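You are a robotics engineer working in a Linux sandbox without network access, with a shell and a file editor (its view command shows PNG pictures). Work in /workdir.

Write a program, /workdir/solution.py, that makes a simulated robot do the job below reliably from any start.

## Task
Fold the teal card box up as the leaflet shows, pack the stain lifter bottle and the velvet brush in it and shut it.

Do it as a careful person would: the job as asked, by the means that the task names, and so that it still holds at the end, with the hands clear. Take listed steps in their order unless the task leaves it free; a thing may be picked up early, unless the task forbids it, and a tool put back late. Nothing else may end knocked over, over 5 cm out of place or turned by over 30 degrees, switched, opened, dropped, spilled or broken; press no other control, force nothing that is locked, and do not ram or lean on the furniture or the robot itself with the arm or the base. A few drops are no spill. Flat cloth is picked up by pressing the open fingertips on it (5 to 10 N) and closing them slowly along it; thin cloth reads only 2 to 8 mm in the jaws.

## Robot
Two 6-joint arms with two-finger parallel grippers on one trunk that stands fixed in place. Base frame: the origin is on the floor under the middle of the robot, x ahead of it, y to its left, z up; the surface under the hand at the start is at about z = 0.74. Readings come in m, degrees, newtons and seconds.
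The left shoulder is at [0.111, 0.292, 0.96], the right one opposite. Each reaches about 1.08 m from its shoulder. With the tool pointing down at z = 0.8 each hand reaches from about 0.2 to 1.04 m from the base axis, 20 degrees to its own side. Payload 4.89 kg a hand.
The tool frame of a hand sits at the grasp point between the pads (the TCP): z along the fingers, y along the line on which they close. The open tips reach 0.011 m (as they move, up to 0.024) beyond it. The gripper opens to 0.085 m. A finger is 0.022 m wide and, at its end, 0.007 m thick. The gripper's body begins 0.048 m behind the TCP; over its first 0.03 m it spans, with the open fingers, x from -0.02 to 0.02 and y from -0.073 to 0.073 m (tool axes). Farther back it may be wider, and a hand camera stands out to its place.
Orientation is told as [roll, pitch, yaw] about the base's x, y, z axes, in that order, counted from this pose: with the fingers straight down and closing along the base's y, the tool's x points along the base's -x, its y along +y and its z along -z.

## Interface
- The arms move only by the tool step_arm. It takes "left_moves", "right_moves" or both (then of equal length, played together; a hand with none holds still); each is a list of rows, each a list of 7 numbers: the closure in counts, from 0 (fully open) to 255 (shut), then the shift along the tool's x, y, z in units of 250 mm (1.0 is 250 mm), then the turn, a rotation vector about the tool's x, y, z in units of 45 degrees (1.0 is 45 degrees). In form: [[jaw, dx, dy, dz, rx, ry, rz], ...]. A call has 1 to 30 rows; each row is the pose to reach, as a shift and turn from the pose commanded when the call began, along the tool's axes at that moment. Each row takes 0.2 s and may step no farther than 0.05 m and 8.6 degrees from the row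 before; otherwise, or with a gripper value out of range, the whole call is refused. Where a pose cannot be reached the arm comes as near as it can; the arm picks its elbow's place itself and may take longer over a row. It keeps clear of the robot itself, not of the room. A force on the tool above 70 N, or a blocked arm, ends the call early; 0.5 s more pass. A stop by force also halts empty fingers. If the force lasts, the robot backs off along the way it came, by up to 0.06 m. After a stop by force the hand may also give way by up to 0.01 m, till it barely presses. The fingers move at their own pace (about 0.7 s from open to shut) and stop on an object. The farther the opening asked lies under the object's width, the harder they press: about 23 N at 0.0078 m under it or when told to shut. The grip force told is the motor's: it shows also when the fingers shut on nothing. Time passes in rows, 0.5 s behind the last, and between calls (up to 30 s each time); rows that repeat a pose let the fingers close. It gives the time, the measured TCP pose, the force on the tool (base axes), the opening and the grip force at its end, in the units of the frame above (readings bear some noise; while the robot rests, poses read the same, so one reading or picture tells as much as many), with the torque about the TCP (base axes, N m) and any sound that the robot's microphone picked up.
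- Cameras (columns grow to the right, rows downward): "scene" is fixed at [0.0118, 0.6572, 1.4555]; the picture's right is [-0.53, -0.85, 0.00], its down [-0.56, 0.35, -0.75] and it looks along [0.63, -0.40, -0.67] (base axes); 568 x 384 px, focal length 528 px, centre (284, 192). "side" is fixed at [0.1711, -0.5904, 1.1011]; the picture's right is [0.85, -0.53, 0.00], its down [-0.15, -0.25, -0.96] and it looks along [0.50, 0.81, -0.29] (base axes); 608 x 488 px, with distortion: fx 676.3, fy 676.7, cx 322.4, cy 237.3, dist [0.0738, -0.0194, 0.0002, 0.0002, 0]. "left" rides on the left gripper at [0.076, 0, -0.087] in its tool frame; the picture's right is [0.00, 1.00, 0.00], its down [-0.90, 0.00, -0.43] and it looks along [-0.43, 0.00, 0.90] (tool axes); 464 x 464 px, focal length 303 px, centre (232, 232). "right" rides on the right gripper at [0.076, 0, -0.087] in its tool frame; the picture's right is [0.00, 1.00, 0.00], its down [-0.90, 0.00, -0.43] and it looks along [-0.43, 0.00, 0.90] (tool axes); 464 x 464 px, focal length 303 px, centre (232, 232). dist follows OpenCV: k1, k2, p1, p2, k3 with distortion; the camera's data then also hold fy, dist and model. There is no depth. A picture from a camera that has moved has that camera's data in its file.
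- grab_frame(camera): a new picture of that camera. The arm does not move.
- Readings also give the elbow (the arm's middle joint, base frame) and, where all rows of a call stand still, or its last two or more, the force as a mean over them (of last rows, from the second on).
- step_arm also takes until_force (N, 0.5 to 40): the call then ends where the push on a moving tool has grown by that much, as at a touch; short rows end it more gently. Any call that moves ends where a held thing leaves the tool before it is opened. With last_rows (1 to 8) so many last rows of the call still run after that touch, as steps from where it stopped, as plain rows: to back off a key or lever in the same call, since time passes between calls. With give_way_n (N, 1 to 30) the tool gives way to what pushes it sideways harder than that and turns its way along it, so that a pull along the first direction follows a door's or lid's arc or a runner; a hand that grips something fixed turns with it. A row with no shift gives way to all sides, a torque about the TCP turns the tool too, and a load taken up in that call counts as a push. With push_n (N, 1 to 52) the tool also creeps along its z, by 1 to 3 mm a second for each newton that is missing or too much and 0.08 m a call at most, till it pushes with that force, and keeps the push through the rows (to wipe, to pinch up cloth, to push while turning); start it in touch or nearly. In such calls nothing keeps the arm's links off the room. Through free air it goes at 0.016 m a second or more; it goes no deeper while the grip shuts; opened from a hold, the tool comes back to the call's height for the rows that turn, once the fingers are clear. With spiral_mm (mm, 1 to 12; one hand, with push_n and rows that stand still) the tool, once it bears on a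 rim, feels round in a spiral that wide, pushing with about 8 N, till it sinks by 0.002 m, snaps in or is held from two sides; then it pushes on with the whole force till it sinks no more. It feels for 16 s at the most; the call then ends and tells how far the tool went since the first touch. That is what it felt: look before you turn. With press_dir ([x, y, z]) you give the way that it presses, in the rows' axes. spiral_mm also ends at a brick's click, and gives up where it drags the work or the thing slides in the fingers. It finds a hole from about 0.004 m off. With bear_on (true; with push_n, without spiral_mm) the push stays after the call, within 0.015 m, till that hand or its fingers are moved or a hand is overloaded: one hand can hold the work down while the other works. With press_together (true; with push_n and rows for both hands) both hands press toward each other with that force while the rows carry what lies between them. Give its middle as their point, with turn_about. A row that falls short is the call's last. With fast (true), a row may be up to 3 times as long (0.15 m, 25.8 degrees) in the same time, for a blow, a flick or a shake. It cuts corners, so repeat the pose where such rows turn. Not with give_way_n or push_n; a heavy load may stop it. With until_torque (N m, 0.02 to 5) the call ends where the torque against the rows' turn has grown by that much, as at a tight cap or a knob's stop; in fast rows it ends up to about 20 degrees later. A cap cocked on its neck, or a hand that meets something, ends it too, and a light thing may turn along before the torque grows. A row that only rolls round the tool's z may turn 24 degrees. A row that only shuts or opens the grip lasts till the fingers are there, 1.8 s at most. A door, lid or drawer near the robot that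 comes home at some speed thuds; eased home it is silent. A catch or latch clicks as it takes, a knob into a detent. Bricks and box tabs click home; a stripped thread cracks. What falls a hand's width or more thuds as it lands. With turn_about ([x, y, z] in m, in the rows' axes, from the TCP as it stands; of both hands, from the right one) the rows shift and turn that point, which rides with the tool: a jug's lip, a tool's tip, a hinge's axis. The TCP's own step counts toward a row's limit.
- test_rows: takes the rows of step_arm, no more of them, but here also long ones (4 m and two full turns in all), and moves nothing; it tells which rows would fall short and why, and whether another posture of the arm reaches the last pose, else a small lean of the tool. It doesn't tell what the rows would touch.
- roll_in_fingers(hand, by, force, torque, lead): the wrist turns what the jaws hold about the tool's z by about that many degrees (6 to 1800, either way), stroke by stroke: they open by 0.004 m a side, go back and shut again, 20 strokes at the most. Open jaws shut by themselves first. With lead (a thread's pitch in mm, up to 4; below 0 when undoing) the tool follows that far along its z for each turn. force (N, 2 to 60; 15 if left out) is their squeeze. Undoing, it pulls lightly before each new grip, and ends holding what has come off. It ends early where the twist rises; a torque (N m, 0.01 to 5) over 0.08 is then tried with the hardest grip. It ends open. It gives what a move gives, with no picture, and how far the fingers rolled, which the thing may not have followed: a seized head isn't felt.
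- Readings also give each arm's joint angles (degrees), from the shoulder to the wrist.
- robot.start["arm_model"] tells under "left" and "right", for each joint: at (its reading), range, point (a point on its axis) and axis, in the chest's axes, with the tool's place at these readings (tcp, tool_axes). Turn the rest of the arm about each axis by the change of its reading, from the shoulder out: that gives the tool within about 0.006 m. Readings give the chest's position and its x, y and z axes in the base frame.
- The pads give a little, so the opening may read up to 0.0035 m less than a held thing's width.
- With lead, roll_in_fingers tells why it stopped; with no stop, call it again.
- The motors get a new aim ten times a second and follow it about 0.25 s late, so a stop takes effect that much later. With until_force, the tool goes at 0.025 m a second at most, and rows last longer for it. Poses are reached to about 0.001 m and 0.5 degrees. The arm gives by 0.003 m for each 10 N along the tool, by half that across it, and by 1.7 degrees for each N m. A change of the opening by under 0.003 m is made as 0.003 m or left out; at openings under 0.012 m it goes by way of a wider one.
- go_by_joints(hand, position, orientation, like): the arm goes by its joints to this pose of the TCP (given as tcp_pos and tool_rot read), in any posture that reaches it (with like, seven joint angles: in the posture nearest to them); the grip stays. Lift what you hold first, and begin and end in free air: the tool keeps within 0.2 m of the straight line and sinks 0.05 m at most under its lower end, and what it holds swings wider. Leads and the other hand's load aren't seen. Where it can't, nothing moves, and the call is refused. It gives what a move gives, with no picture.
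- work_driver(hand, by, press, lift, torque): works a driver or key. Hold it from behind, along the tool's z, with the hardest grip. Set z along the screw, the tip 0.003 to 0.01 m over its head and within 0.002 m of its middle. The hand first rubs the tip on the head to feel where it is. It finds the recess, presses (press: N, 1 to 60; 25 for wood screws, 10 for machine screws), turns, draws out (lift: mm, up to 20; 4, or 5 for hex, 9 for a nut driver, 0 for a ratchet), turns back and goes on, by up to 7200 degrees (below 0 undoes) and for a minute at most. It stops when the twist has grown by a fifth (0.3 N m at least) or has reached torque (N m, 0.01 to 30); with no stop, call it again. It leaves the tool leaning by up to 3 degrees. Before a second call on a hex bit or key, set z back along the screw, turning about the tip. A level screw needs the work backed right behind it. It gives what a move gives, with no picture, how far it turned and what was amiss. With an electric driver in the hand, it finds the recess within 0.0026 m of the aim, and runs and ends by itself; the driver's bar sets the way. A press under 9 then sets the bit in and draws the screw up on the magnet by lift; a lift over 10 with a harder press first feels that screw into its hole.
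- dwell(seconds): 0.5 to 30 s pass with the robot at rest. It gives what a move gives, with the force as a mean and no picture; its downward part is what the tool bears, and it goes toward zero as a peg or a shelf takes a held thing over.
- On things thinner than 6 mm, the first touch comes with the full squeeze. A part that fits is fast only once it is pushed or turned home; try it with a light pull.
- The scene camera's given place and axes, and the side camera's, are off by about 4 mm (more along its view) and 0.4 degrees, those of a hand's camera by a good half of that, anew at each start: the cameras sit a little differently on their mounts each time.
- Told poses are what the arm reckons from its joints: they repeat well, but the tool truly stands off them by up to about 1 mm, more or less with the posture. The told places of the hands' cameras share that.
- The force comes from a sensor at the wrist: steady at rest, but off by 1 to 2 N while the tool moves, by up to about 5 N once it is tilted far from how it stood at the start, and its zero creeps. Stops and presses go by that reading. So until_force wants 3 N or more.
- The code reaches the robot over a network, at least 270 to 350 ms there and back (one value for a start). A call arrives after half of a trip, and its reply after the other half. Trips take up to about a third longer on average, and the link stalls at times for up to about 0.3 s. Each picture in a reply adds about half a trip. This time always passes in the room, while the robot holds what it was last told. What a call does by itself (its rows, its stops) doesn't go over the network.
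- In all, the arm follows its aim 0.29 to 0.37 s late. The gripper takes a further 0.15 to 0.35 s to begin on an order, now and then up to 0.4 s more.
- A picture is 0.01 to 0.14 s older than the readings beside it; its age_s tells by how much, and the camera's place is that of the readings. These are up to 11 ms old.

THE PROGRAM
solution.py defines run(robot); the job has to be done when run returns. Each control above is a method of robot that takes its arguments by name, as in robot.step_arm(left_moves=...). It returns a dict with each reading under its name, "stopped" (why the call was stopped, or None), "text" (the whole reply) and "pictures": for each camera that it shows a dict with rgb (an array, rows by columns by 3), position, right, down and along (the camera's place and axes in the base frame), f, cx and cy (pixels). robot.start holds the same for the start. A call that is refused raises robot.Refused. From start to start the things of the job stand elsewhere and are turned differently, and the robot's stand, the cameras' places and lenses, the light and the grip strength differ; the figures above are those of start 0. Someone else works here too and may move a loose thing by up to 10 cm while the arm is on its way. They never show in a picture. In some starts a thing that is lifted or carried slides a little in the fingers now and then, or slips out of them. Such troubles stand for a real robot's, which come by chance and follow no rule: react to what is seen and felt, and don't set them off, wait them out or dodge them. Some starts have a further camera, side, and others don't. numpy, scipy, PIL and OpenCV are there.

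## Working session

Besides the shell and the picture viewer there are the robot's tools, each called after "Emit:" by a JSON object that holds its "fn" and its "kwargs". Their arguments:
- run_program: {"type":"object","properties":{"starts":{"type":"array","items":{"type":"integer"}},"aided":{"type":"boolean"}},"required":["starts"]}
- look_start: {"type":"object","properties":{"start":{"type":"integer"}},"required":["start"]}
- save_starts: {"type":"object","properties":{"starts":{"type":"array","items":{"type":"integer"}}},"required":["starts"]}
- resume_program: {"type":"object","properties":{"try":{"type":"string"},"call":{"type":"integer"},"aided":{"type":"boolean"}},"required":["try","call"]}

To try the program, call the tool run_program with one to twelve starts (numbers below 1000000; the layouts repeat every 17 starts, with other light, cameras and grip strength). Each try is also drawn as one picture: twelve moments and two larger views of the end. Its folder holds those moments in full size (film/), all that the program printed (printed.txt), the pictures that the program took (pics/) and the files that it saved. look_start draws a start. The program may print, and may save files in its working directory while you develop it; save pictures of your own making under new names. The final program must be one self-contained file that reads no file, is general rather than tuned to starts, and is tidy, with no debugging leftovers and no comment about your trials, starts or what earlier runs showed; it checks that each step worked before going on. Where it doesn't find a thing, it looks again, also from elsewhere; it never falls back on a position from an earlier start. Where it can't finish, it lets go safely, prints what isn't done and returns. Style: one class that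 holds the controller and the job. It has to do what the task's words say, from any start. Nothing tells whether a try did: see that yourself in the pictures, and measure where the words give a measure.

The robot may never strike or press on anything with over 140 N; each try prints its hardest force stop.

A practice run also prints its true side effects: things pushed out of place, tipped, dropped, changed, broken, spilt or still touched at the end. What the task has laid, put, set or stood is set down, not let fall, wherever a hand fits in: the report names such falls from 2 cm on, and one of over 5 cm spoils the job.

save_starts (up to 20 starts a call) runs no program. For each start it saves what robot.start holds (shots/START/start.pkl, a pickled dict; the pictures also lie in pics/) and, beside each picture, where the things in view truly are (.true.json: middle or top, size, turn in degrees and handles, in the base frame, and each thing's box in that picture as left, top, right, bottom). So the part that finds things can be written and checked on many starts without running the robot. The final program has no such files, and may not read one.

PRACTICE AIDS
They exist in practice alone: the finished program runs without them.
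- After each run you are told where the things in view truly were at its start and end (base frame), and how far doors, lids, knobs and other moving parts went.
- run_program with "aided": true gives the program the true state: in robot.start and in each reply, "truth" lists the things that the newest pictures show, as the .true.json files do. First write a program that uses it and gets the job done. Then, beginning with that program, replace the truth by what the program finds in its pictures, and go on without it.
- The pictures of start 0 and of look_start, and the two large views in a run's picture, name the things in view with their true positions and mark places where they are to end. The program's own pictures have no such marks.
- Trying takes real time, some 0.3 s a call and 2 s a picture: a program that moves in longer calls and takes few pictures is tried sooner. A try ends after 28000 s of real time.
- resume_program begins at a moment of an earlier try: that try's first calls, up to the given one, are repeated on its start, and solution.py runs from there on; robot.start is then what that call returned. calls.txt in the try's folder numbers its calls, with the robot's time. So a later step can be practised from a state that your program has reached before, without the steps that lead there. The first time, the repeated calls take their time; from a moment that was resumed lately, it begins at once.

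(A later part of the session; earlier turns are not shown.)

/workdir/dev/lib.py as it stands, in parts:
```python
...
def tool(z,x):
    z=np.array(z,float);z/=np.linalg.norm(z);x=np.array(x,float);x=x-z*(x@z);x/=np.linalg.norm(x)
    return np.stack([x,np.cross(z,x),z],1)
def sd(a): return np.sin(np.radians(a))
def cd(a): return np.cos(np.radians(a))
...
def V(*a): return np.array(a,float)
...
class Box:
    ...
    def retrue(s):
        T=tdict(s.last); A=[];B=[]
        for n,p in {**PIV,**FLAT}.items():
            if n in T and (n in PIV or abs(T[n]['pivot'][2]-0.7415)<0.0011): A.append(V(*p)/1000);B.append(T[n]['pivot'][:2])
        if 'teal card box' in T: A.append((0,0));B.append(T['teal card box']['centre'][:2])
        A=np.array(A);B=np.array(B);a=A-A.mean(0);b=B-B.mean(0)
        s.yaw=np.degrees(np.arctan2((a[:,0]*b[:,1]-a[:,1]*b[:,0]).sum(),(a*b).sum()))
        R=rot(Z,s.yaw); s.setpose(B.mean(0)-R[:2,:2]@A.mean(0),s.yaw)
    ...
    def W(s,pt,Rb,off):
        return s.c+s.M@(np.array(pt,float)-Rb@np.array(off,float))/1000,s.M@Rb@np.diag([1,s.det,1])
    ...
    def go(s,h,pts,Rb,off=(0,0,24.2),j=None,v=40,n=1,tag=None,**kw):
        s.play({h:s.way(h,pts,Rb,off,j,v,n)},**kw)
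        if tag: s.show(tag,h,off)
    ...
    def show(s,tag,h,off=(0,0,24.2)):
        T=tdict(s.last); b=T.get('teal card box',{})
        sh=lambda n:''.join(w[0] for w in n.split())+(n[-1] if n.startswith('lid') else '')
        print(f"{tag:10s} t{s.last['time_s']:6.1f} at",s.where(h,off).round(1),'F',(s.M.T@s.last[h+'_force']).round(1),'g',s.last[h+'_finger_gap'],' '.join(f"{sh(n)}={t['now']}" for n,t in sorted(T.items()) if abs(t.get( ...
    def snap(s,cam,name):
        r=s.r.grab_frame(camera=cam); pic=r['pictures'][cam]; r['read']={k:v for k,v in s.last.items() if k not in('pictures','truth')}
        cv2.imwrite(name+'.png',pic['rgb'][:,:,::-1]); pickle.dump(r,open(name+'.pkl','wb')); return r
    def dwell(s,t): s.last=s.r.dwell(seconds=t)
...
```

View /workdir/dev/a.png

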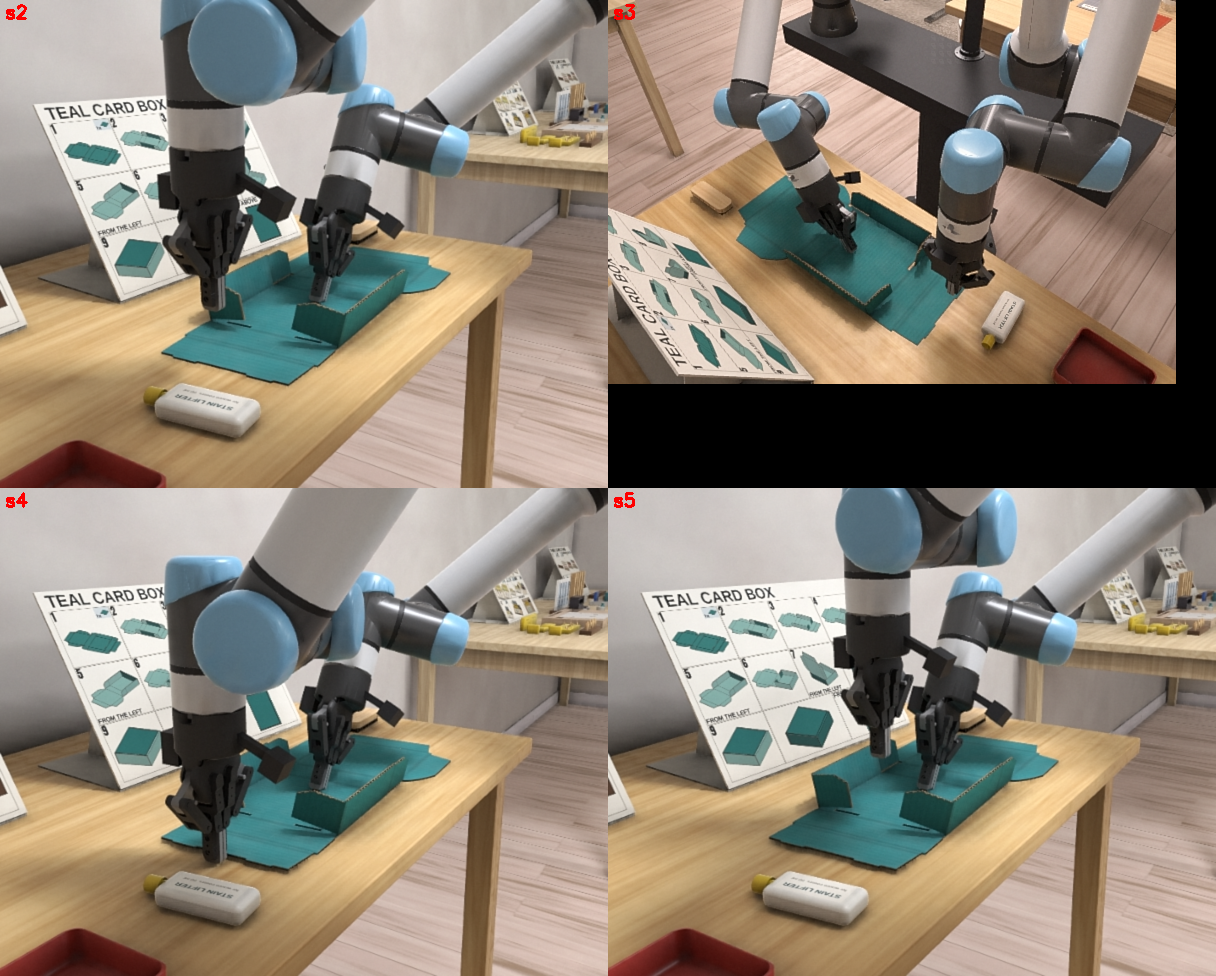

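```bash
cd /workdir; ls; ls dev runs; cat dev/lib.py; cat dev/e5.py
```

```text
dev
pics
runs
shots
solution.py
start0
dev:
L
a.png
b.png
e1.py
e2.py
e3.py
e4.py
e5.py
geom.py
gm.py
lib.py
m_left.png
m_right.png
m_scene.png
m_side.png
mo.py
mont.py
ortho.py
plan_view.py

runs:
002_start4
003_start0
004_start0
005_start0
006_start0
007_start0
008_start0
009_start0
010_start4
011_start4
import numpy as np, cv2, pickle, builtins
from scipy.spatial.transform import Rotation as Rot
np.set_printoptions(precision=4,suppress=True,linewidth=200)
_log=open('log.txt','w')
def print(*a,**k): builtins.print(*a,**k,file=_log); _log.flush()
R0=np.diag([-1.,1.,-1.]); Z=np.array([0,0,1.])
def rpy(r,p,y): return Rot.from_euler('xyz',[r,p,y],degrees=True).as_matrix()@R0
def rot(axis,deg):
    a=np.array(axis,float); return Rot.from_rotvec(a/np.linalg.norm(a)*np.radians(deg)).as_matrix()
def tool(z,x):
    z=np.array(z,float);z/=np.linalg.norm(z);x=np.array(x,float);x=x-z*(x@z);x/=np.linalg.norm(x)
    return np.stack([x,np.cross(z,x),z],1)
def sd(a): return np.sin(np.radians(a))
def cd(a): return np.cos(np.radians(a))
def tipz(g): return 11+np.sqrt(57.5**2-(g/2-5.6)**2)-44
def jaw(g): return float(np.clip(255*(1-g/85.3),0,255))
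def V(*a): return np.array(a,float)
PIV={'back wall':(0,79.1),'front wall':(0,-79.1),'left side':(-91.4,0),'right side':(91.4,0)}
FLAT={'lid':(0,127),'lid flap':(0,275.1),'inner wall':(0,-133.9)}
def tdict(r): return {t['name'].replace('teal card box ',''):t for t in r['truth']}
class Box:
    def __init__(s,robot):
        s.r=robot; s.last=robot.start; s.retrue()
        s.F,s.B=('right','left') if s.det>0 else ('left','right')
        s.jaw={h:(255 if s.last[h+'_finger_gap']<0.002 else jaw(s.last[h+'_finger_gap']*1000)) for h in('left','right')}
        s.cmd={h:s.meas(h) for h in('left','right')}
        print('box',s.c,s.yaw)
    def retrue(s):
        T=tdict(s.last); A=[];B=[]
        for n,p in {**PIV,**FLAT}.items():
            if n in T and (n in PIV or abs(T[n]['pivot'][2]-0.7415)<0.0011): A.append(V(*p)/1000);B.append(T[n]['pivot'][:2])
        if 'teal card box' in T: A.append((0,0));B.append(T['teal card box']['centre'][:2])
        A=np.array(A);B=np.array(B);a=A-A.mean(0);b=B-B.mean(0)
        s.yaw=np.degrees(np.arctan2((a[:,0]*b[:,1]-a[:,1]*b[:,0]).sum(),(a*b).sum()))
        R=rot(Z,s.yaw); s.setpose(B.mean(0)-R[:2,:2]@A.mean(0),s.yaw)
    def setpose(s,c,yaw):
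        s.yaw=yaw; R=rot(Z,yaw); s.c=np.r_[c[:2],0.74]; s.det=1 if R[0,0]>0 else -1; s.M=R@np.diag([s.det,1,1])
    def meas(s,h): return np.array(s.last[h+'_tcp_pos'],float),rpy(*s.last[h+'_tool_rot'])
    def rows(s,h,poses):
        p0,Ra=s.cmd[h]
        return [[float(v) for v in [j,*(Ra.T@(p-p0)/0.25),*(np.degrees(Rot.from_matrix(Ra.T@R).as_rotvec())/45)]] for p,R,j in poses]
    def play(s,tr,**kw):
        n=max(len(v) for v in tr.values())
        tr={h:v+[v[-1]]*(n-len(v)) for h,v in tr.items()}
        for k in range(0,n,30):
            s.last=s.r.step_arm(**{h+'_moves':s.rows(h,v[k:k+30]) for h,v in tr.items()},**kw)
            for h,v in tr.items():
                p,R,j=v[k:k+30][-1]; s.cmd[h]=(p,R); s.jaw[h]=j
            for l in s.last['text'].split('\n'):
                if 'sound' in l or 'heard' in l or 'reach' in l or 'click' in l: print('   >>',l[:200])
            if 'out of reach' in s.last['text']: raise RuntimeError('reach')
            if s.last['stopped']:
                print('  stop:',s.last['stopped'][:150])
                for h in tr: s.cmd[h]=s.meas(h)
                break
        return s.last
    def seg(s,st,p,R,j,v=40,w=8,n=1):
        p0,Ra,_=st; rv=Rot.from_matrix(Ra.T@R).as_rotvec()
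        n=int(max(n,np.ceil(np.linalg.norm(p-p0)*1000/v),np.ceil(np.degrees(np.linalg.norm(rv))/w)))
        return [(p0+(p-p0)*t,Ra@Rot.from_rotvec(rv*t).as_matrix(),j) for t in np.arange(1,n+1)/n]
    def W(s,pt,Rb,off):
        return s.c+s.M@(np.array(pt,float)-Rb@np.array(off,float))/1000,s.M@Rb@np.diag([1,s.det,1])
    def way(s,h,pts,Rb,off=(0,0,24.2),j=None,v=40,n=1,st=None):
        st=s.cmd[h]+(s.jaw[h],) if st is None else st; j=st[2] if j is None else j; tr=[]
        for i,p in enumerate(pts):
            tr+=s.seg(st,*s.W(p,Rb[i] if isinstance(Rb,list) else Rb,off),j,v=v,n=n); st=tr[-1]
        return tr
    def go(s,h,pts,Rb,off=(0,0,24.2),j=None,v=40,n=1,tag=None,**kw):
        s.play({h:s.way(h,pts,Rb,off,j,v,n)},**kw)
        if tag: s.show(tag,h,off)
    def where(s,h,off=(0,0,24.2)):
        p,R=s.meas(h); return s.M.T@((p-s.c)*1000+R@(np.array(off)*[1,s.det,1]))
    def show(s,tag,h,off=(0,0,24.2)):
        T=tdict(s.last); b=T.get('teal card box',{})
        sh=lambda n:''.join(w[0] for w in n.split())+(n[-1] if n.startswith('lid') else '')
        print(f"{tag:10s} t{s.last['time_s']:6.1f} at",s.where(h,off).round(1),'F',(s.M.T@s.last[h+'_force']).round(1),'g',s.last[h+'_finger_gap'],' '.join(f"{sh(n)}={t['now']}" for n,t in sorted(T.items()) if abs(t.get('now',0))>0.7),'|',b.get('centre'),b.get('yaw'),b.get('tilt'))
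    def snap(s,cam,name):
        r=s.r.grab_frame(camera=cam); pic=r['pictures'][cam]; r['read']={k:v for k,v in s.last.items() if k not in('pictures','truth')}
        cv2.imwrite(name+'.png',pic['rgb'][:,:,::-1]); pickle.dump(r,open(name+'.pkl','wb')); return r
    def dwell(s,t): s.last=s.r.dwell(seconds=t)
    def lift(s,h,hinge,out,L,Rb,of,top,push=10,drop=13,hold=0,tag=''):
        hinge=V(*hinge);out=V(*out);P=lambda a,b:hinge+out*a+Z*b
        s.go(h,[P(L+7,70),P(L+7,8),P(L+7,-0.5)],Rb,of)
        s.go(h,[P(L-push,-0.5)]+[P((L-push)*cd(t),-0.5+(L-push)*sd(t)) for t in np.linspace(0,50,8)[1:]],Rb,of,v=5.5,tag=tag+'lifted')
        s.go(h,[P(L+4,(L-push)*sd(50)),P(L+4,2)],Rb,of,v=15,tag='off'); s.retrue_keep(hinge)
        P=lambda a,b:hinge+out*a+Z*b
        r=L-drop
        arc=lambda t:P((L-1)*cd(t)+1.5*sd(t),max(2,1.5+L*sd(t)-drop)) if t<90 else P(r*cd(t)+1.5*sd(t),1.5+r*sd(t)-1.5*cd(t))
        s.go(h,[arc(t) for t in np.linspace(20,top,14)],Rb,of,tag='over')
        if hold: s.dwell(hold); s.show('held',h,of)
        s.go(h,[arc(t) for t in np.linspace(top,50,6)[1:]]+[P(L*cd(50)+5,65)],Rb,of,tag='free')
    def retrue_keep(s,_): s.retrue()
def run(robot):
    c=Box(robot); F,B=c.F,c.B
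    RV=tool([0,0,-1],[-1,0,0]); oh=(0,7,24.2)
    c.play({F:c.way(F,[[0,-50,150],[0,-50,10]],RV,j=255),B:c.way(B,[[0,220,150],[0,220,10]],RV,j=255)})
    c.play({F:c.way(F,[[0,-50,1]],RV,n=3),B:c.way(B,[[0,220,1]],RV,n=3)}); c.show('F',F);c.show('B',B)
    c.setpose([0.60,0.26],180)
    c.play({F:c.way(F,[[0,-50,1]],RV,n=4),B:c.way(B,[[0,220,1]],RV,n=4)}); c.show('F',F);c.show('B',B)
    RH=tool([0,-sd(30),-cd(30)],[-1,0,0])
    c.play({F:c.way(F,[[0,-50,70],[-150,-10,70]],RV),B:c.way(B,[[0,220,50]],RV)}); c.retrue()
    c.snap('side','s0')
    c.go(B,[[0,50,30],[0,50,6]],RH,oh); c.go(B,[[0,50,-20]],RH,oh,n=4,tag='hold')
    c.retrue()
    c.lift(F,[-91.4,-10,0],[-1,0,0],48,RV,(-11,0,24.2),141,hold=3)
    c.retrue()
    c.go(F,[[-100,-50,70],[100,-50,70]],RV)
    c.lift(F,[91.4,-10,0],[1,0,0],48,RV,(11,0,24.2),141,push=12,hold=25)
    c.retrue(); c.show('hold',B,oh)
    for sg in (1,-1):
        def E(a,r=42,d=13): return [sg*(94+r*-sd(a)+d*cd(a)),-75.7-r*cd(a)-d*sd(a),16]
        c.go(F,[[sg*130,-118,70],[sg*130,-118,16]],RV)
        c.go(F,[E(a) for a in np.linspace(0,145,14)],RV,tag='ear'); c.dwell(2)
        c.go(F,[E(a) for a in np.linspace(145,60,6)[1:]]+[np.r_[E(60)[:2],75]],RV,tag='ear free')
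        c.retrue()
    c.go(F,[[0,-190,75]],RV)
    c.snap('side','s2');c.snap('scene','s3')
    print({h:(c.cmd[h][0]-c.meas(h)[0]) for h in c.cmd}); pickle.dump(c.cmd,open('cmd.pkl','wb'))
    of=(0,7,24.2); L=100; push=7
    P=lambda a,b:V(0,-79.1-a,b)
    c.go(F,[P(L+7,8),P(L+7,-0.5)],RV,of)
    c.go(F,[P(L-push,-0.5)],RV,of,v=5.5,tag='pushed')
    for t0,t1 in ((0,12),(12,24),(24,40)):
        c.go(F,[P((L-push-t*0.05)*cd(t),-0.5+(L-push-t*0.05)*sd(t)) for t in np.linspace(t0,t1,5)[1:]],RV,of,tag='lifted')
    c.dwell(2)
    c.go(F,[P(L+6,(L-push)*sd(40)),P(L+6,2)],RV,of,v=20,tag='off'); c.retrue()
    c.snap('side','s4')
    arc=lambda t:P((L-1)*cd(t)+1.5*sd(t),max(2,1.5+L*sd(t)-15))
    for t0,t1 in ((10,45),(45,70),(70,90),(90,100)):
        c.go(F,[arc(t) for t in np.linspace(t0,t1,6)[1:]],RV,of,tag=f'up {t1}')
    c.snap('side','s5')
```

```bash
cd /workdir; cat runs/011_start4/log.txt; ls runs/011_start4; cat runs/011_start4/calls.txt | cut -c1-160; cat dev/mo.py
```

```text
box [0.6321 0.2758 0.74  ] -174.5605123119805
F          t   4.5 at [  0.2 -50.4   2.5] F [-1.   0.4  3.6] g 0.0  | [0.632, 0.276, 0.741] -175.0 0
B          t   4.5 at [ -0.2 219.7   2.6] F [-2.2  0.9  5.3] g 0.0  | [0.632, 0.276, 0.741] -175.0 0
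F          t   6.2 at [  0.7 -51.1   2.4] F [ 1.8 -0.5  4.7] g 0.0  | [0.615, 0.267, 0.741] -176.0 0
B          t   6.2 at [ -0.1 219.7   2.9] F [ 1.4 -1.1  4.8] g 0.0  | [0.615, 0.267, 0.741] -176.0 0
hold       t  12.7 at [ 0.1 50.  -0.3] F [-10.9   6.8  36.1] g 0.0  | [0.615, 0.267, 0.741] -176.0 0
lifted     t  18.4 at [-122.9  -11.6   29.2] F [-22.   -4.4  10.6] g 0.0 rs=38.3 | [0.621, 0.268, 0.741] -177.0 0
off        t  20.1 at [-142.7  -10.     1.4] F [-0.6  0.2  0.3] g 0.0 rs=14.3 | [0.621, 0.268, 0.741] -177.0 0
over       t  23.8 at [-66.3 -10.5  25.9] F [-6.7  0.8  5.3] g 0.0 rbe=-3.7 rfe=-3.7 rs=136.9 | [0.621, 0.268, 0.741] -177.0 0
held       t  27.6 at [-65.8 -10.4  25.5] F [-5.6  0.5  4.4] g 0.0 rbe=-6.9 rfe=-6.9 rs=137.9 | [0.621, 0.268, 0.741] -177.0 0
free       t  29.7 at [-127.   -10.5   64.8] F [-0.7 -0.2 -0.6] g 0.0 rs=78.5 | [0.621, 0.268, 0.741] -177.0 0
lifted     t  38.2 at [121.  -12.4  33. ] F [16.3 -5.1  8.5] g 0.0 ls=43.7 rs=78.4 | [0.615, 0.268, 0.741] -176.0 0
off        t  40.8 at [143.  -10.5   1. ] F [-0.4  0.3 -0.5] g 0.0 ls=17.8 rs=78.4 | [0.615, 0.268, 0.741] -176.0 0
over       t  44.5 at [ 67.3 -10.5  27. ] F [3.8 0.5 4.8] g 0.0 lbe=-1.5 lfe=-1.4 ls=135.3 rs=78.4 | [0.615, 0.268, 0.741] -176.0 0
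held       t  70.3 at [ 67.1 -10.8  26.6] F [ 3.2 -0.5  4.3] g 0.0 lbe=-3.6 lfe=-3.6 ls=136.3 rs=78.4 | [0.616, 0.269, 0.741] -176.0 0
free       t  72.4 at [127.4 -10.8  64.3] F [-0.2 -0.  -0.5] g 0.0 lbe=-1.0 lfe=-1.0 ls=81.1 rs=78.4 | [0.616, 0.269, 0.741] -176.0 0
hold       t  72.4 at [-0.2 49.8 -0.3] F [-5.7  2.7 33.6] g 0.0 lbe=-1.0 lfe=-1.0 ls=81.1 rs=78.4 | [0.616, 0.269, 0.741] -176.0 0
ear        t  78.0 at [ 59.3 -49.8  15.1] F [-0.7 -0.5 -0.5] g 0.0 lbe=-1.0 lfe=145.8 ls=80.7 rs=78.4 | [0.616, 0.269, 0.741] -176.0 0
ear free   t  83.1 at [  64.6 -109.1   75.1] F [-0.4  0.6 -0.7] g 0.0 lbe=-1.0 lfe=81.9 ls=78.5 rs=78.4 | [0.616, 0.269, 0.741] -176.0 0
ear        t  89.2 at [-58.4 -49.5  15.3] F [ 0.4 -0.4 -0.5] g 0.0 lbe=-1.0 lfe=81.9 ls=78.5 rfe=144.8 rs=77.4 | [0.616, 0.269, 0.741] -176.0 0
ear free   t  94.4 at [ -64.  -108.9   74.9] F [-0.5  0.4 -0.7] g 0.0 lbe=-1.0 lfe=81.9 ls=78.5 rfe=81.4 rs=76.3 | [0.616, 0.269, 0.741] -176.0 0
{'left': array([-0.    ,  0.0002, -0.0005]), 'right': array([-0.0018, -0.0013, -0.0194])}
pushed     t 100.8 at [   0.4 -177.7   -0.5] F [ -1.2 -14.5   0. ] g 0.0 lbe=-1.0 lfe=81.9 ls=78.5 rfe=81.4 rs=76.3 | [0.616, 0.269, 0.741] -176.0 0
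lifted     t 102.5 at [   0.5 -173.7   19.3] F [ -2.1 -12.5   1.7] g 0.0 fw=2.0 iw=9.6 lbe=-1.0 lfe=81.9 ls=78.5 rfe=81.4 rs=76.3 wt=9.9 | [0.616, 0.268, 0.741] -176.0 0
lifted     t 104.2 at [   0.8 -166.4   37.6] F [-1.4 -9.6  2.6] g 0.0 fw=8.5 iw=14.4 lbe=-1.0 lfe=81.9 ls=78.5 rfe=81.4 rs=76.3 wt=15.4 | [0.617, 0.268, 0.741] -176.0 0
lifted     t 105.9 at [  -0.1 -148.4   57.9] F [-0.2 -0.  -0.6] g 0.0 iw=-1.6 lbe=-1.0 lfe=81.8 ls=78.5 rfe=81.4 rs=76.3 wt=4.7 | [0.617, 0.268, 0.741] -176.0 0
off        t 110.6 at [   0.  -185.4    1.5] F [-0.4  0.3 -0.6] g 0.0 iw=-1.6 lbe=-1.0 lfe=81.8 ls=78.5 rfe=81.4 rs=76.3 wt=4.7 | [0.617, 0.268, 0.741] -176.0 0
up 45      t 113.0 at [   0.2 -150.    57.1] F [ 0.2  0.  -0.7] g 0.0 iw=-1.6 lbe=-1.0 lfe=81.8 ls=78.5 rfe=81.4 rs=76.3 wt=4.7 | [0.617, 0.268, 0.741] -176.0 0
up 70      t 115.1 at [  -0.2 -114.6   80.8] F [-0.2 -0.1 -0.4] g 0.0 iw=-1.6 lbe=-1.0 lfe=81.8 ls=78.5 rfe=81.4 rs=76.3 wt=4.7 | [0.617, 0.268, 0.741] -176.0 0
up 90      t 117.0 at [  0.1 -80.8  86.5] F [-0.4 -0.4 -0.5] g 0.0 iw=-1.6 lbe=-1.0 lfe=81.8 ls=78.5 rfe=81.4 rs=76.3 wt=4.7 | [0.617, 0.268, 0.741] -176.0 0
up 100     t 118.9 at [  0.1 -63.2  84.9] F [-0.6  0.1 -0.2] g 0.0 iw=-1.6 lbe=-1.0 lfe=81.8 ls=78.5 rfe=81.4 rs=76.3 wt=4.7 | [0.617, 0.268, 0.741] -176.0 0
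calls.txt
cmd.pkl
film
film.png
log.txt
pics
printed.txt
s0.pkl
s0.png
s2.pkl
s2.png
s3.pkl
s3.png
s4.pkl
s4.png
s5.pkl
s5.png
solution.py
1 3.0 s step_arm
2 4.5 s step_arm
3 6.2 s step_arm
4 8.4 s step_arm
5 8.7 s grab_frame
6 10.9 s step_arm
7 12.7 s step_arm
8 15.2 s step_arm
9 18.4 s step_arm
10 20.1 s step_arm
11 23.8 s step_arm
12 27.6 s dwell
13 29.7 s step_arm
14 32.2 s step_arm
15 35.1 s step_arm
16 38.2 s step_arm
17 40.8 s step_arm
18 44.5 s step_arm
19 70.3 s dwell
20 72.4 s step_arm
21 74.3 s step_arm
22 78.0 s step_arm
23 80.8 s dwell
24 83.1 s step_arm
25 85.5 s step_arm
26 89.2 s step_arm
27 92.0 s dwell
28 94.4 s step_arm
29 96.8 s step_arm
30 97.1 s grab_frame
31 97.6 s grab_frame
32 99.2 s step_arm
33 100.8 s step_arm
34 102.5 s step_arm
35 104.2 s step_arm
36 105.9 s step_arm
37 108.7 s dwell
38 110.6 s step_arm
39 110.9 s grab_frame
40 113.0 s step_arm
41 115.1 s step_arm
42 117.0 s step_arm
43 118.9 s step_arm
44 119.3 s grab_frame
import sys,cv2,numpy as np,glob,os
# mo.py out cols scale files...
out,cols,sc=sys.argv[1],int(sys.argv[2]),float(sys.argv[3])
ims=[]
for f in sys.argv[4:]:
    im=cv2.imread(f); im=cv2.resize(im,None,fx=sc,fy=sc,interpolation=cv2.INTER_CUBIC if sc>1 else cv2.INTER_AREA)
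    cv2.putText(im,os.path.basename(f)[:-4],(5,18),0,0.6,(0,0,255),2); ims.append(im)
H=max(i.shape[0] for i in ims);W=max(i.shape[1] for i in ims)
ims=[np.pad(i,((0,H-i.shape[0]),(0,W-i.shape[1]),(0,0))) for i in ims]
while len(ims)%cols: ims.append(ims[0]*0)
cv2.imwrite(out,np.vstack([np.hstack(ims[k:k+cols]) for k in range(0,len(ims),cols)]))
```

```bash
cd /workdir; python3 dev/mo.py dev/a.png 2 1.0 runs/011_start4/s2.png runs/011_start4/s4.png runs/011_start4/s3.png runs/011_start4/s5.png
```

```text
(no output)
```

View /workdir/dev/a.png

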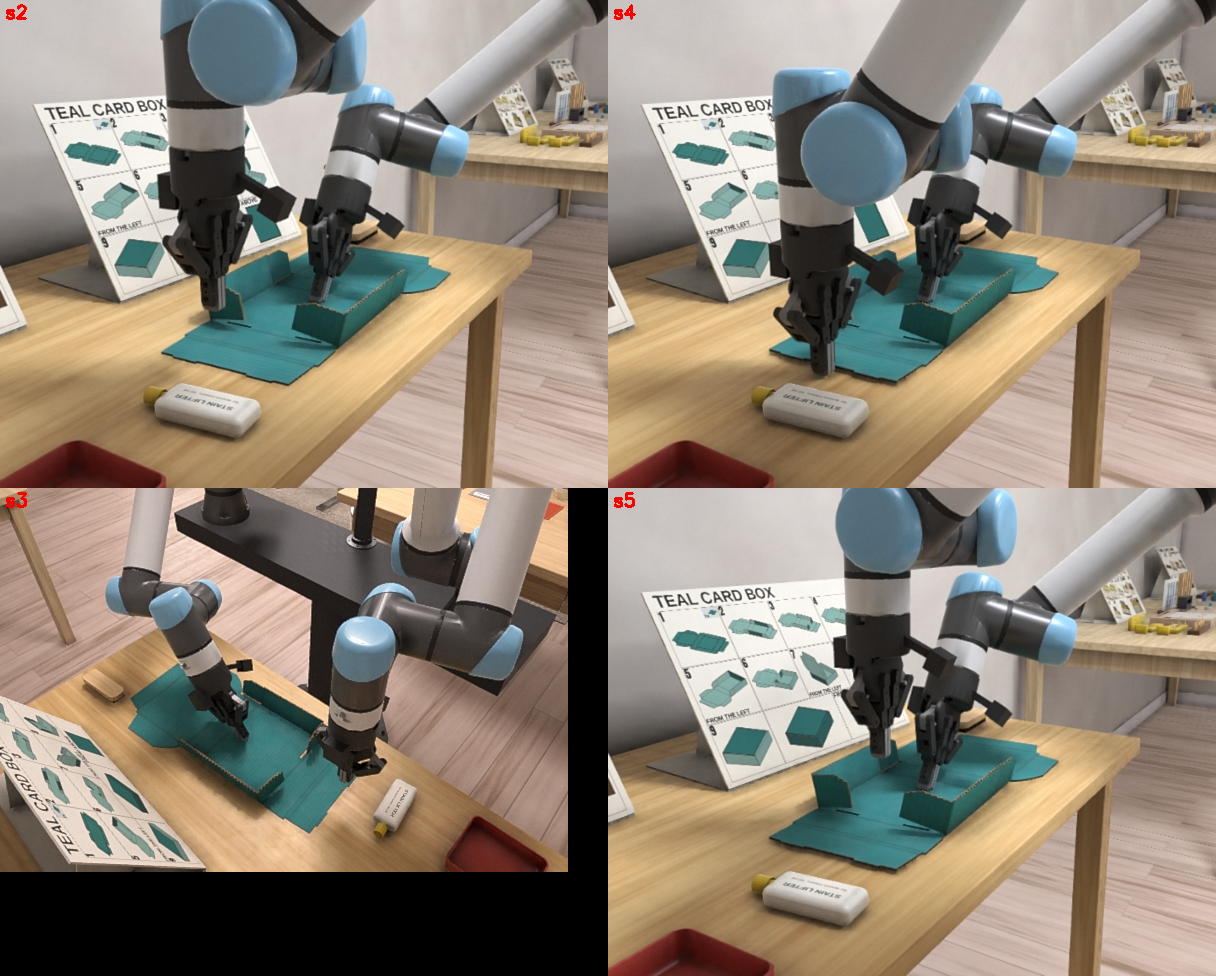

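```bash
cd /workdir; cat > dev/e6.py <<'E'
def run(robot):
    c=Box(robot) if 'left_tcp_pos' in robot.start else None
    F,B=c.F,c.B
    RV=tool([0,0,-1],[-1,0,0]); RY=tool([0,0,-1],[0,-1,0]); of=(-11,0,24.2)
    P=lambda a,b:V(0,-79.1-a,b)
    c.go(F,[P(108,50)],RY,of)
    c.go(F,[P(108,8),P(108,-0.5)],RY,of)
    c.go(F,[P(93,-0.5)],RY,of,v=5.5,tag='pushed')
    for pts in ([(91,12),(87,24)],[(81,33)],[(75,38)]):
        c.go(F,[P(*p) for p in pts],RY,of,v=5,tag='curl')
    c.dwell(1)
    c.go(F,[P(87,28),P(106,22),P(106,2)],RY,of,v=10,tag='off'); c.retrue()
    c.snap('side','s4')
    arc=lambda t,r=90,d=12:P(r*cd(t),max(2,1.5+r*sd(t)-d))
    for t0,t1 in ((8,25),(25,45),(45,65),(65,85),(85,100)):
        c.go(F,[arc(t) for t in np.linspace(t0,t1,6)[1:]],RY,of,tag=f'up {t1}')
    c.snap('side','s5')
    for p in ((-30,68),(-40,58),(-45,50)):
        c.go(F,[P(*p)],RY,of,v=5,tag='over')
    c.snap('side','s6')
E
cat dev/lib.py dev/e6.py > solution.py
```

```text
(no output)
```

Emit:
{"fn": "resume_program", "kwargs": {"try": "011_start4", "call": 29, "aided": true}}

```text
start 4: the program ran to its end; ended at 128 s after 19 calls; force stops 0; side effects: care box is still touched; care box inner is still touched; picture: runs/012_start4/film.png
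truly, at the start (base frame, m): teal card box middle [0.632, 0.276, 0.741], turned -175.0 degrees; stain lifter bottle middle [0.557, 0.537, 0.75], turned 8.0 degrees; teal card box inside top [0.632, 0.274, 0.743], turned -175.0 degrees; velvet brush middle [0.729, -0.105, 0.751], turned 94.0 degrees; teal card box right front ear middle [0.507, 0.369, 0.741], turned to -0.0 degrees (shut 90.0, open 0.0); teal card box inner wall middle [0.617, 0.433, 0.741], turned to 0.0 degrees (shut 90.0, open 0.0); teal card box wall top middle [0.62, 0.406, 0.741], turned to -0.0 degrees (shut 90.0, open 0.0); teal card box front wall middle [0.622, 0.379, 0.741], turned to -0.0 degrees (shut 90.0, open 0.0); teal card box lid flap middle [0.66, -0.018, 0.741], turned to 0.0 degrees (shut 90.0, open 0.0); scrap tray middle [0.535, 0.715, 0.755], turned -90.0 degrees; teal card box right lid wing middle [0.546, 0.063, 0.741], turned to 0.0 degrees (shut 90.0, open 0.0); teal card box right side middle [0.517, 0.265, 0.741], turned to 0.0 degrees (shut 90.0, open 0.0); teal card box lid middle [0.651, 0.075, 0.741], turned to 0.0 degrees (shut 90.0, open 0.0); teal card box right back ear middle [0.527, 0.163, 0.741], turned to 0.0 degrees (shut 90.0, open 0.0); teal card box back wall middle [0.642, 0.173, 0.741], turned to -0.0 degrees (shut 90.0, open 0.0); teal card box left lid wing middle [0.756, 0.082, 0.741], turned to 0.0 degrees (shut 90.0, open 0.0)
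truly, at the end (base frame, m): teal card box middle [0.617, 0.267, 0.741], turned -176.0 degrees; stain lifter bottle middle [0.557, 0.537, 0.75], turned 8.0 degrees; teal card box inside top [0.617, 0.265, 0.743], turned -176.0 degrees; velvet brush middle [0.729, -0.105, 0.751], turned 94.0 degrees; teal card box inner wall middle [0.614, 0.312, 0.797], turned to 39.3 degrees (shut 90.0, open 0.0); teal card box wall top middle [0.612, 0.337, 0.792], turned to 36.7 degrees (shut 90.0, open 0.0); teal card box back wall middle [0.624, 0.164, 0.741], turned to 0.4 degrees (shut 90.0, open 0.0); teal card box front wall middle [0.611, 0.343, 0.766], turned to 96.8 degrees (shut 90.0, open 0.0); teal card box left front ear middle [0.687, 0.331, 0.771], turned to 124.5 degrees (shut 90.0, open 0.0); teal card box right front ear middle [0.54, 0.321, 0.771], turned to 122.5 degrees (shut 90.0, open 0.0); teal card box right back ear middle [0.527, 0.157, 0.765], turned to -0.6 degrees (shut 90.0, open 0.0); teal card box left back ear middle [0.722, 0.171, 0.764], turned to -1.0 degrees (shut 90.0, open 0.0); teal card box right side middle [0.52, 0.26, 0.765], turned to 76.3 degrees (shut 90.0, open 0.0); teal card box left side middle [0.714, 0.274, 0.765], turned to 75.5 degrees (shut 90.0, open 0.0); teal card box lid middle [0.631, 0.066, 0.742], turned to -0.4 degrees (shut 90.0, open 0.0); teal card box right lid wing middle [0.526, 0.055, 0.742], turned to 0.1 degrees (shut 90.0, open 0.0)
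truly, parts that move: teal card box right front ear turns from 90 (shut) to 0 (open) degrees: -0 at the start, -6.9 to 144.8 on the way, 122.5 at the end; teal card box inner wall turns from 90 (shut) to 0 (open) degrees: 0 at the start, 0 to 39.9 on the way, 39.3 at the end; teal card box wall top turns from 90 (shut) to 0 (open) degrees: -0 at the start, -0 to 36.7 on the way, 36.7 at the end; teal card box front wall turns from 90 (shut) to 0 (open) degrees: -0 at the start, -0.1 to 96.9 on the way, 96.8 at the end; teal card box lid flap turns from 90 (shut) to 0 (open) degrees: 0 at the start, 0 to 0.1 on the way, 0.1 at the end; teal card box right lid wing turns from 90 (shut) to 0 (open) degrees: 0 at the start, 0 to 0.2 on the way, 0.1 at the end; teal card box right side turns from 90 (shut) to 0 (open) degrees: 0 at the start, 0 to 137.9 on the way, 76.3 at the end; teal card box lid turns from 90 (shut) to 0 (open) degrees: 0 at the start, -0.7 to 0 on the way, -0.4 at the end
```

```bash
cd /workdir; D=$(dev/L); cat $D/log.txt; python3 dev/mo.py dev/a.png 3 0.8 $D/s4.png $D/s5.png $D/s6.png
```

```text
box [0.6161 0.2687 0.74  ] -175.93171084860404
pushed     t 103.1 at [   0.2 -178.7   -0.3] F [  0.  -18.7   0.2] g 0.0 lbe=-1.0 lfe=81.8 ls=78.5 rfe=81.3 rs=76.3 | [0.616, 0.267, 0.741] -176.0 0
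curl       t 105.3 at [   0.7 -171.6   25.2] F [ -1.4 -14.1   3.3] g 0.0 iw=15.4 lbe=-1.0 lfe=81.8 ls=78.5 rfe=81.3 rs=76.3 wt=15.7 | [0.617, 0.267, 0.741] -176.0 0
curl       t 106.8 at [   0.8 -164.4   35.1] F [ -1.2 -12.    5. ] g 0.0 iw=27.5 lbe=-1.0 lfe=81.8 ls=78.5 rfe=81.3 rs=76.3 wt=18.5 | [0.617, 0.267, 0.741] -176.0 0
curl       t 108.1 at [   0.9 -156.8   41.3] F [-1.4 -9.   6.7] g 0.0 iw=39.7 lbe=-1.0 lfe=81.8 ls=78.5 rfe=81.3 rs=76.3 wt=18.5 | [0.617, 0.267, 0.741] -176.0 0
off        t 112.2 at [  -0.2 -184.8    2.1] F [-0.3  0.3  0.1] g 0.0 iw=18.5 lbe=-1.0 lfe=81.8 ls=78.5 rfe=81.3 rs=76.3 wt=6.6 | [0.617, 0.267, 0.741] -176.0 0
up 25      t 114.6 at [   0.4 -160.9   27.8] F [-0.2 -2.9 -0.3] g 0.0 fw=8.3 iw=32.6 lbe=-1.0 lfe=81.8 ls=78.5 rfe=81.3 rs=76.3 wt=13.9 | [0.617, 0.267, 0.741] -176.0 0
up 45      t 116.5 at [  -0.1 -142.5   53. ] F [-0.6 -1.8 -0.7] g 0.0 fw=24.4 iw=33.8 lbe=-1.0 lfe=81.8 ls=78.5 rfe=81.3 rs=76.3 wt=15.9 | [0.617, 0.267, 0.741] -176.0 0
up 65      t 118.4 at [   0.3 -117.8   71.2] F [-0.2 -2.8  0. ] g 0.0 fw=43.3 iw=33.4 lbe=-1.0 lfe=81.8 ls=78.5 rfe=81.3 rs=76.3 wt=15.9 | [0.617, 0.267, 0.741] -176.0 0
up 85      t 120.4 at [  0.2 -87.3  79.6] F [-0.7 -2.1  2.2] g 0.0 fw=67.1 iw=33.1 lbe=-1.0 lfe=83.3 ls=78.0 rfe=82.5 rs=75.9 wt=15.8 | [0.617, 0.267, 0.741] -176.0 0
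up 100     t 122.3 at [ -0.3 -63.9  78.8] F [-0.3 -1.3  1.7] g 0.0 fw=85.4 iw=31.3 lbe=-1.0 lfe=88.4 ls=77.7 rfe=88.2 rs=75.4 wt=14.6 | [0.617, 0.267, 0.741] -176.0 0
over       t 124.5 at [  0.1 -49.8  69.7] F [-0.1 -3.1  3.5] g 0.0 fw=94.5 iw=36.9 lbe=-1.0 lfe=112.3 ls=77.5 rfe=108.4 rs=75.7 wt=19.5 | [0.617, 0.267, 0.741] -176.0 0
over       t 126.0 at [  0.4 -40.   61. ] F [-0.2 -3.9  5.6] g 0.0 fw=96.6 iw=39.3 lbe=-1.0 lfe=124.2 ls=75.4 rfe=119.7 rs=75.0 wt=33.7 | [0.617, 0.267, 0.741] -176.0 0
over       t 127.3 at [  0.9 -38.   58.9] F [ -4.5 -13.4  20.9] g 0.0 fw=96.9 iw=39.3 lbe=-1.0 lfe=123.9 ls=75.0 rfe=121.8 rs=76.0 wt=35.7 | [0.617, 0.267, 0.741] -176.0 0
```

View /workdir/dev/a.png

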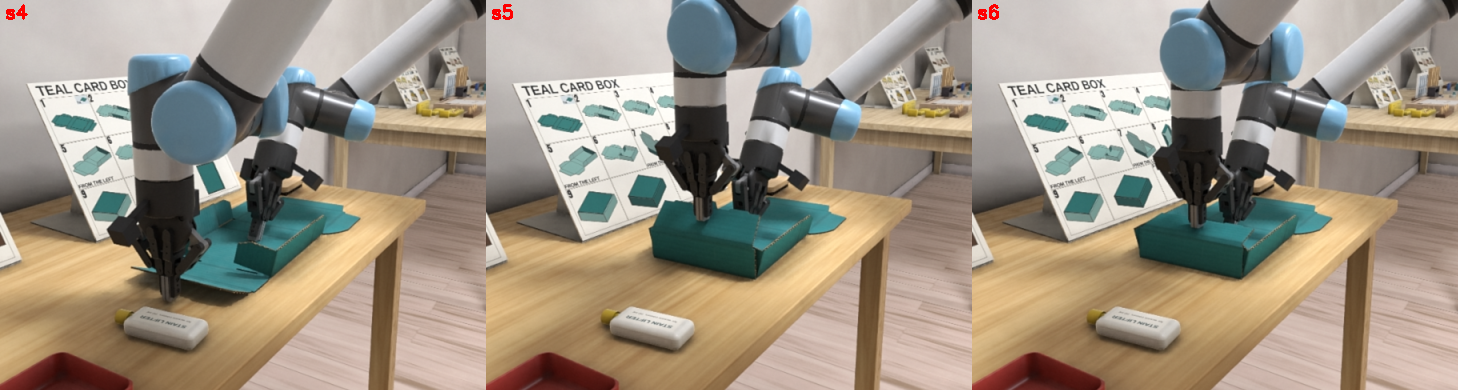

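```bash
cd /workdir; cat > dev/e7.py <<'E'
def run(robot):
    c=Box(robot); F,B=c.F,c.B
    RV=tool([0,0,-1],[-1,0,0]); of=(-11,0,24.2)
    hinge=V(-91.4,-10,0); out=V(-1,0,0); P=lambda a,b:hinge+out*a+Z*b
    c.cmd[F]=c.W(P(35*cd(141)+1.5*sd(141),1.5+35*sd(141)-1.5*cd(141)),RV,of)
    r=37
    arc=lambda t:P(r*cd(t)+1.5*sd(t),1.5+r*sd(t)-1.5*cd(t))
    for t in (148,154,160,166):
        c.go(F,[arc(t)],RV,of,n=3,tag=f'to {t}')
    c.dwell(3); c.show('held',F,of); c.snap('side','s1')
    c.go(F,[arc(t) for t in np.linspace(166,50,8)[1:]]+[P(40,65)],RV,of,tag='free')
    c.dwell(3); c.show('rest',F,of); c.snap('side','s2')
E
cat dev/lib.py dev/e7.py > solution.py
```

```text
(no output)
```

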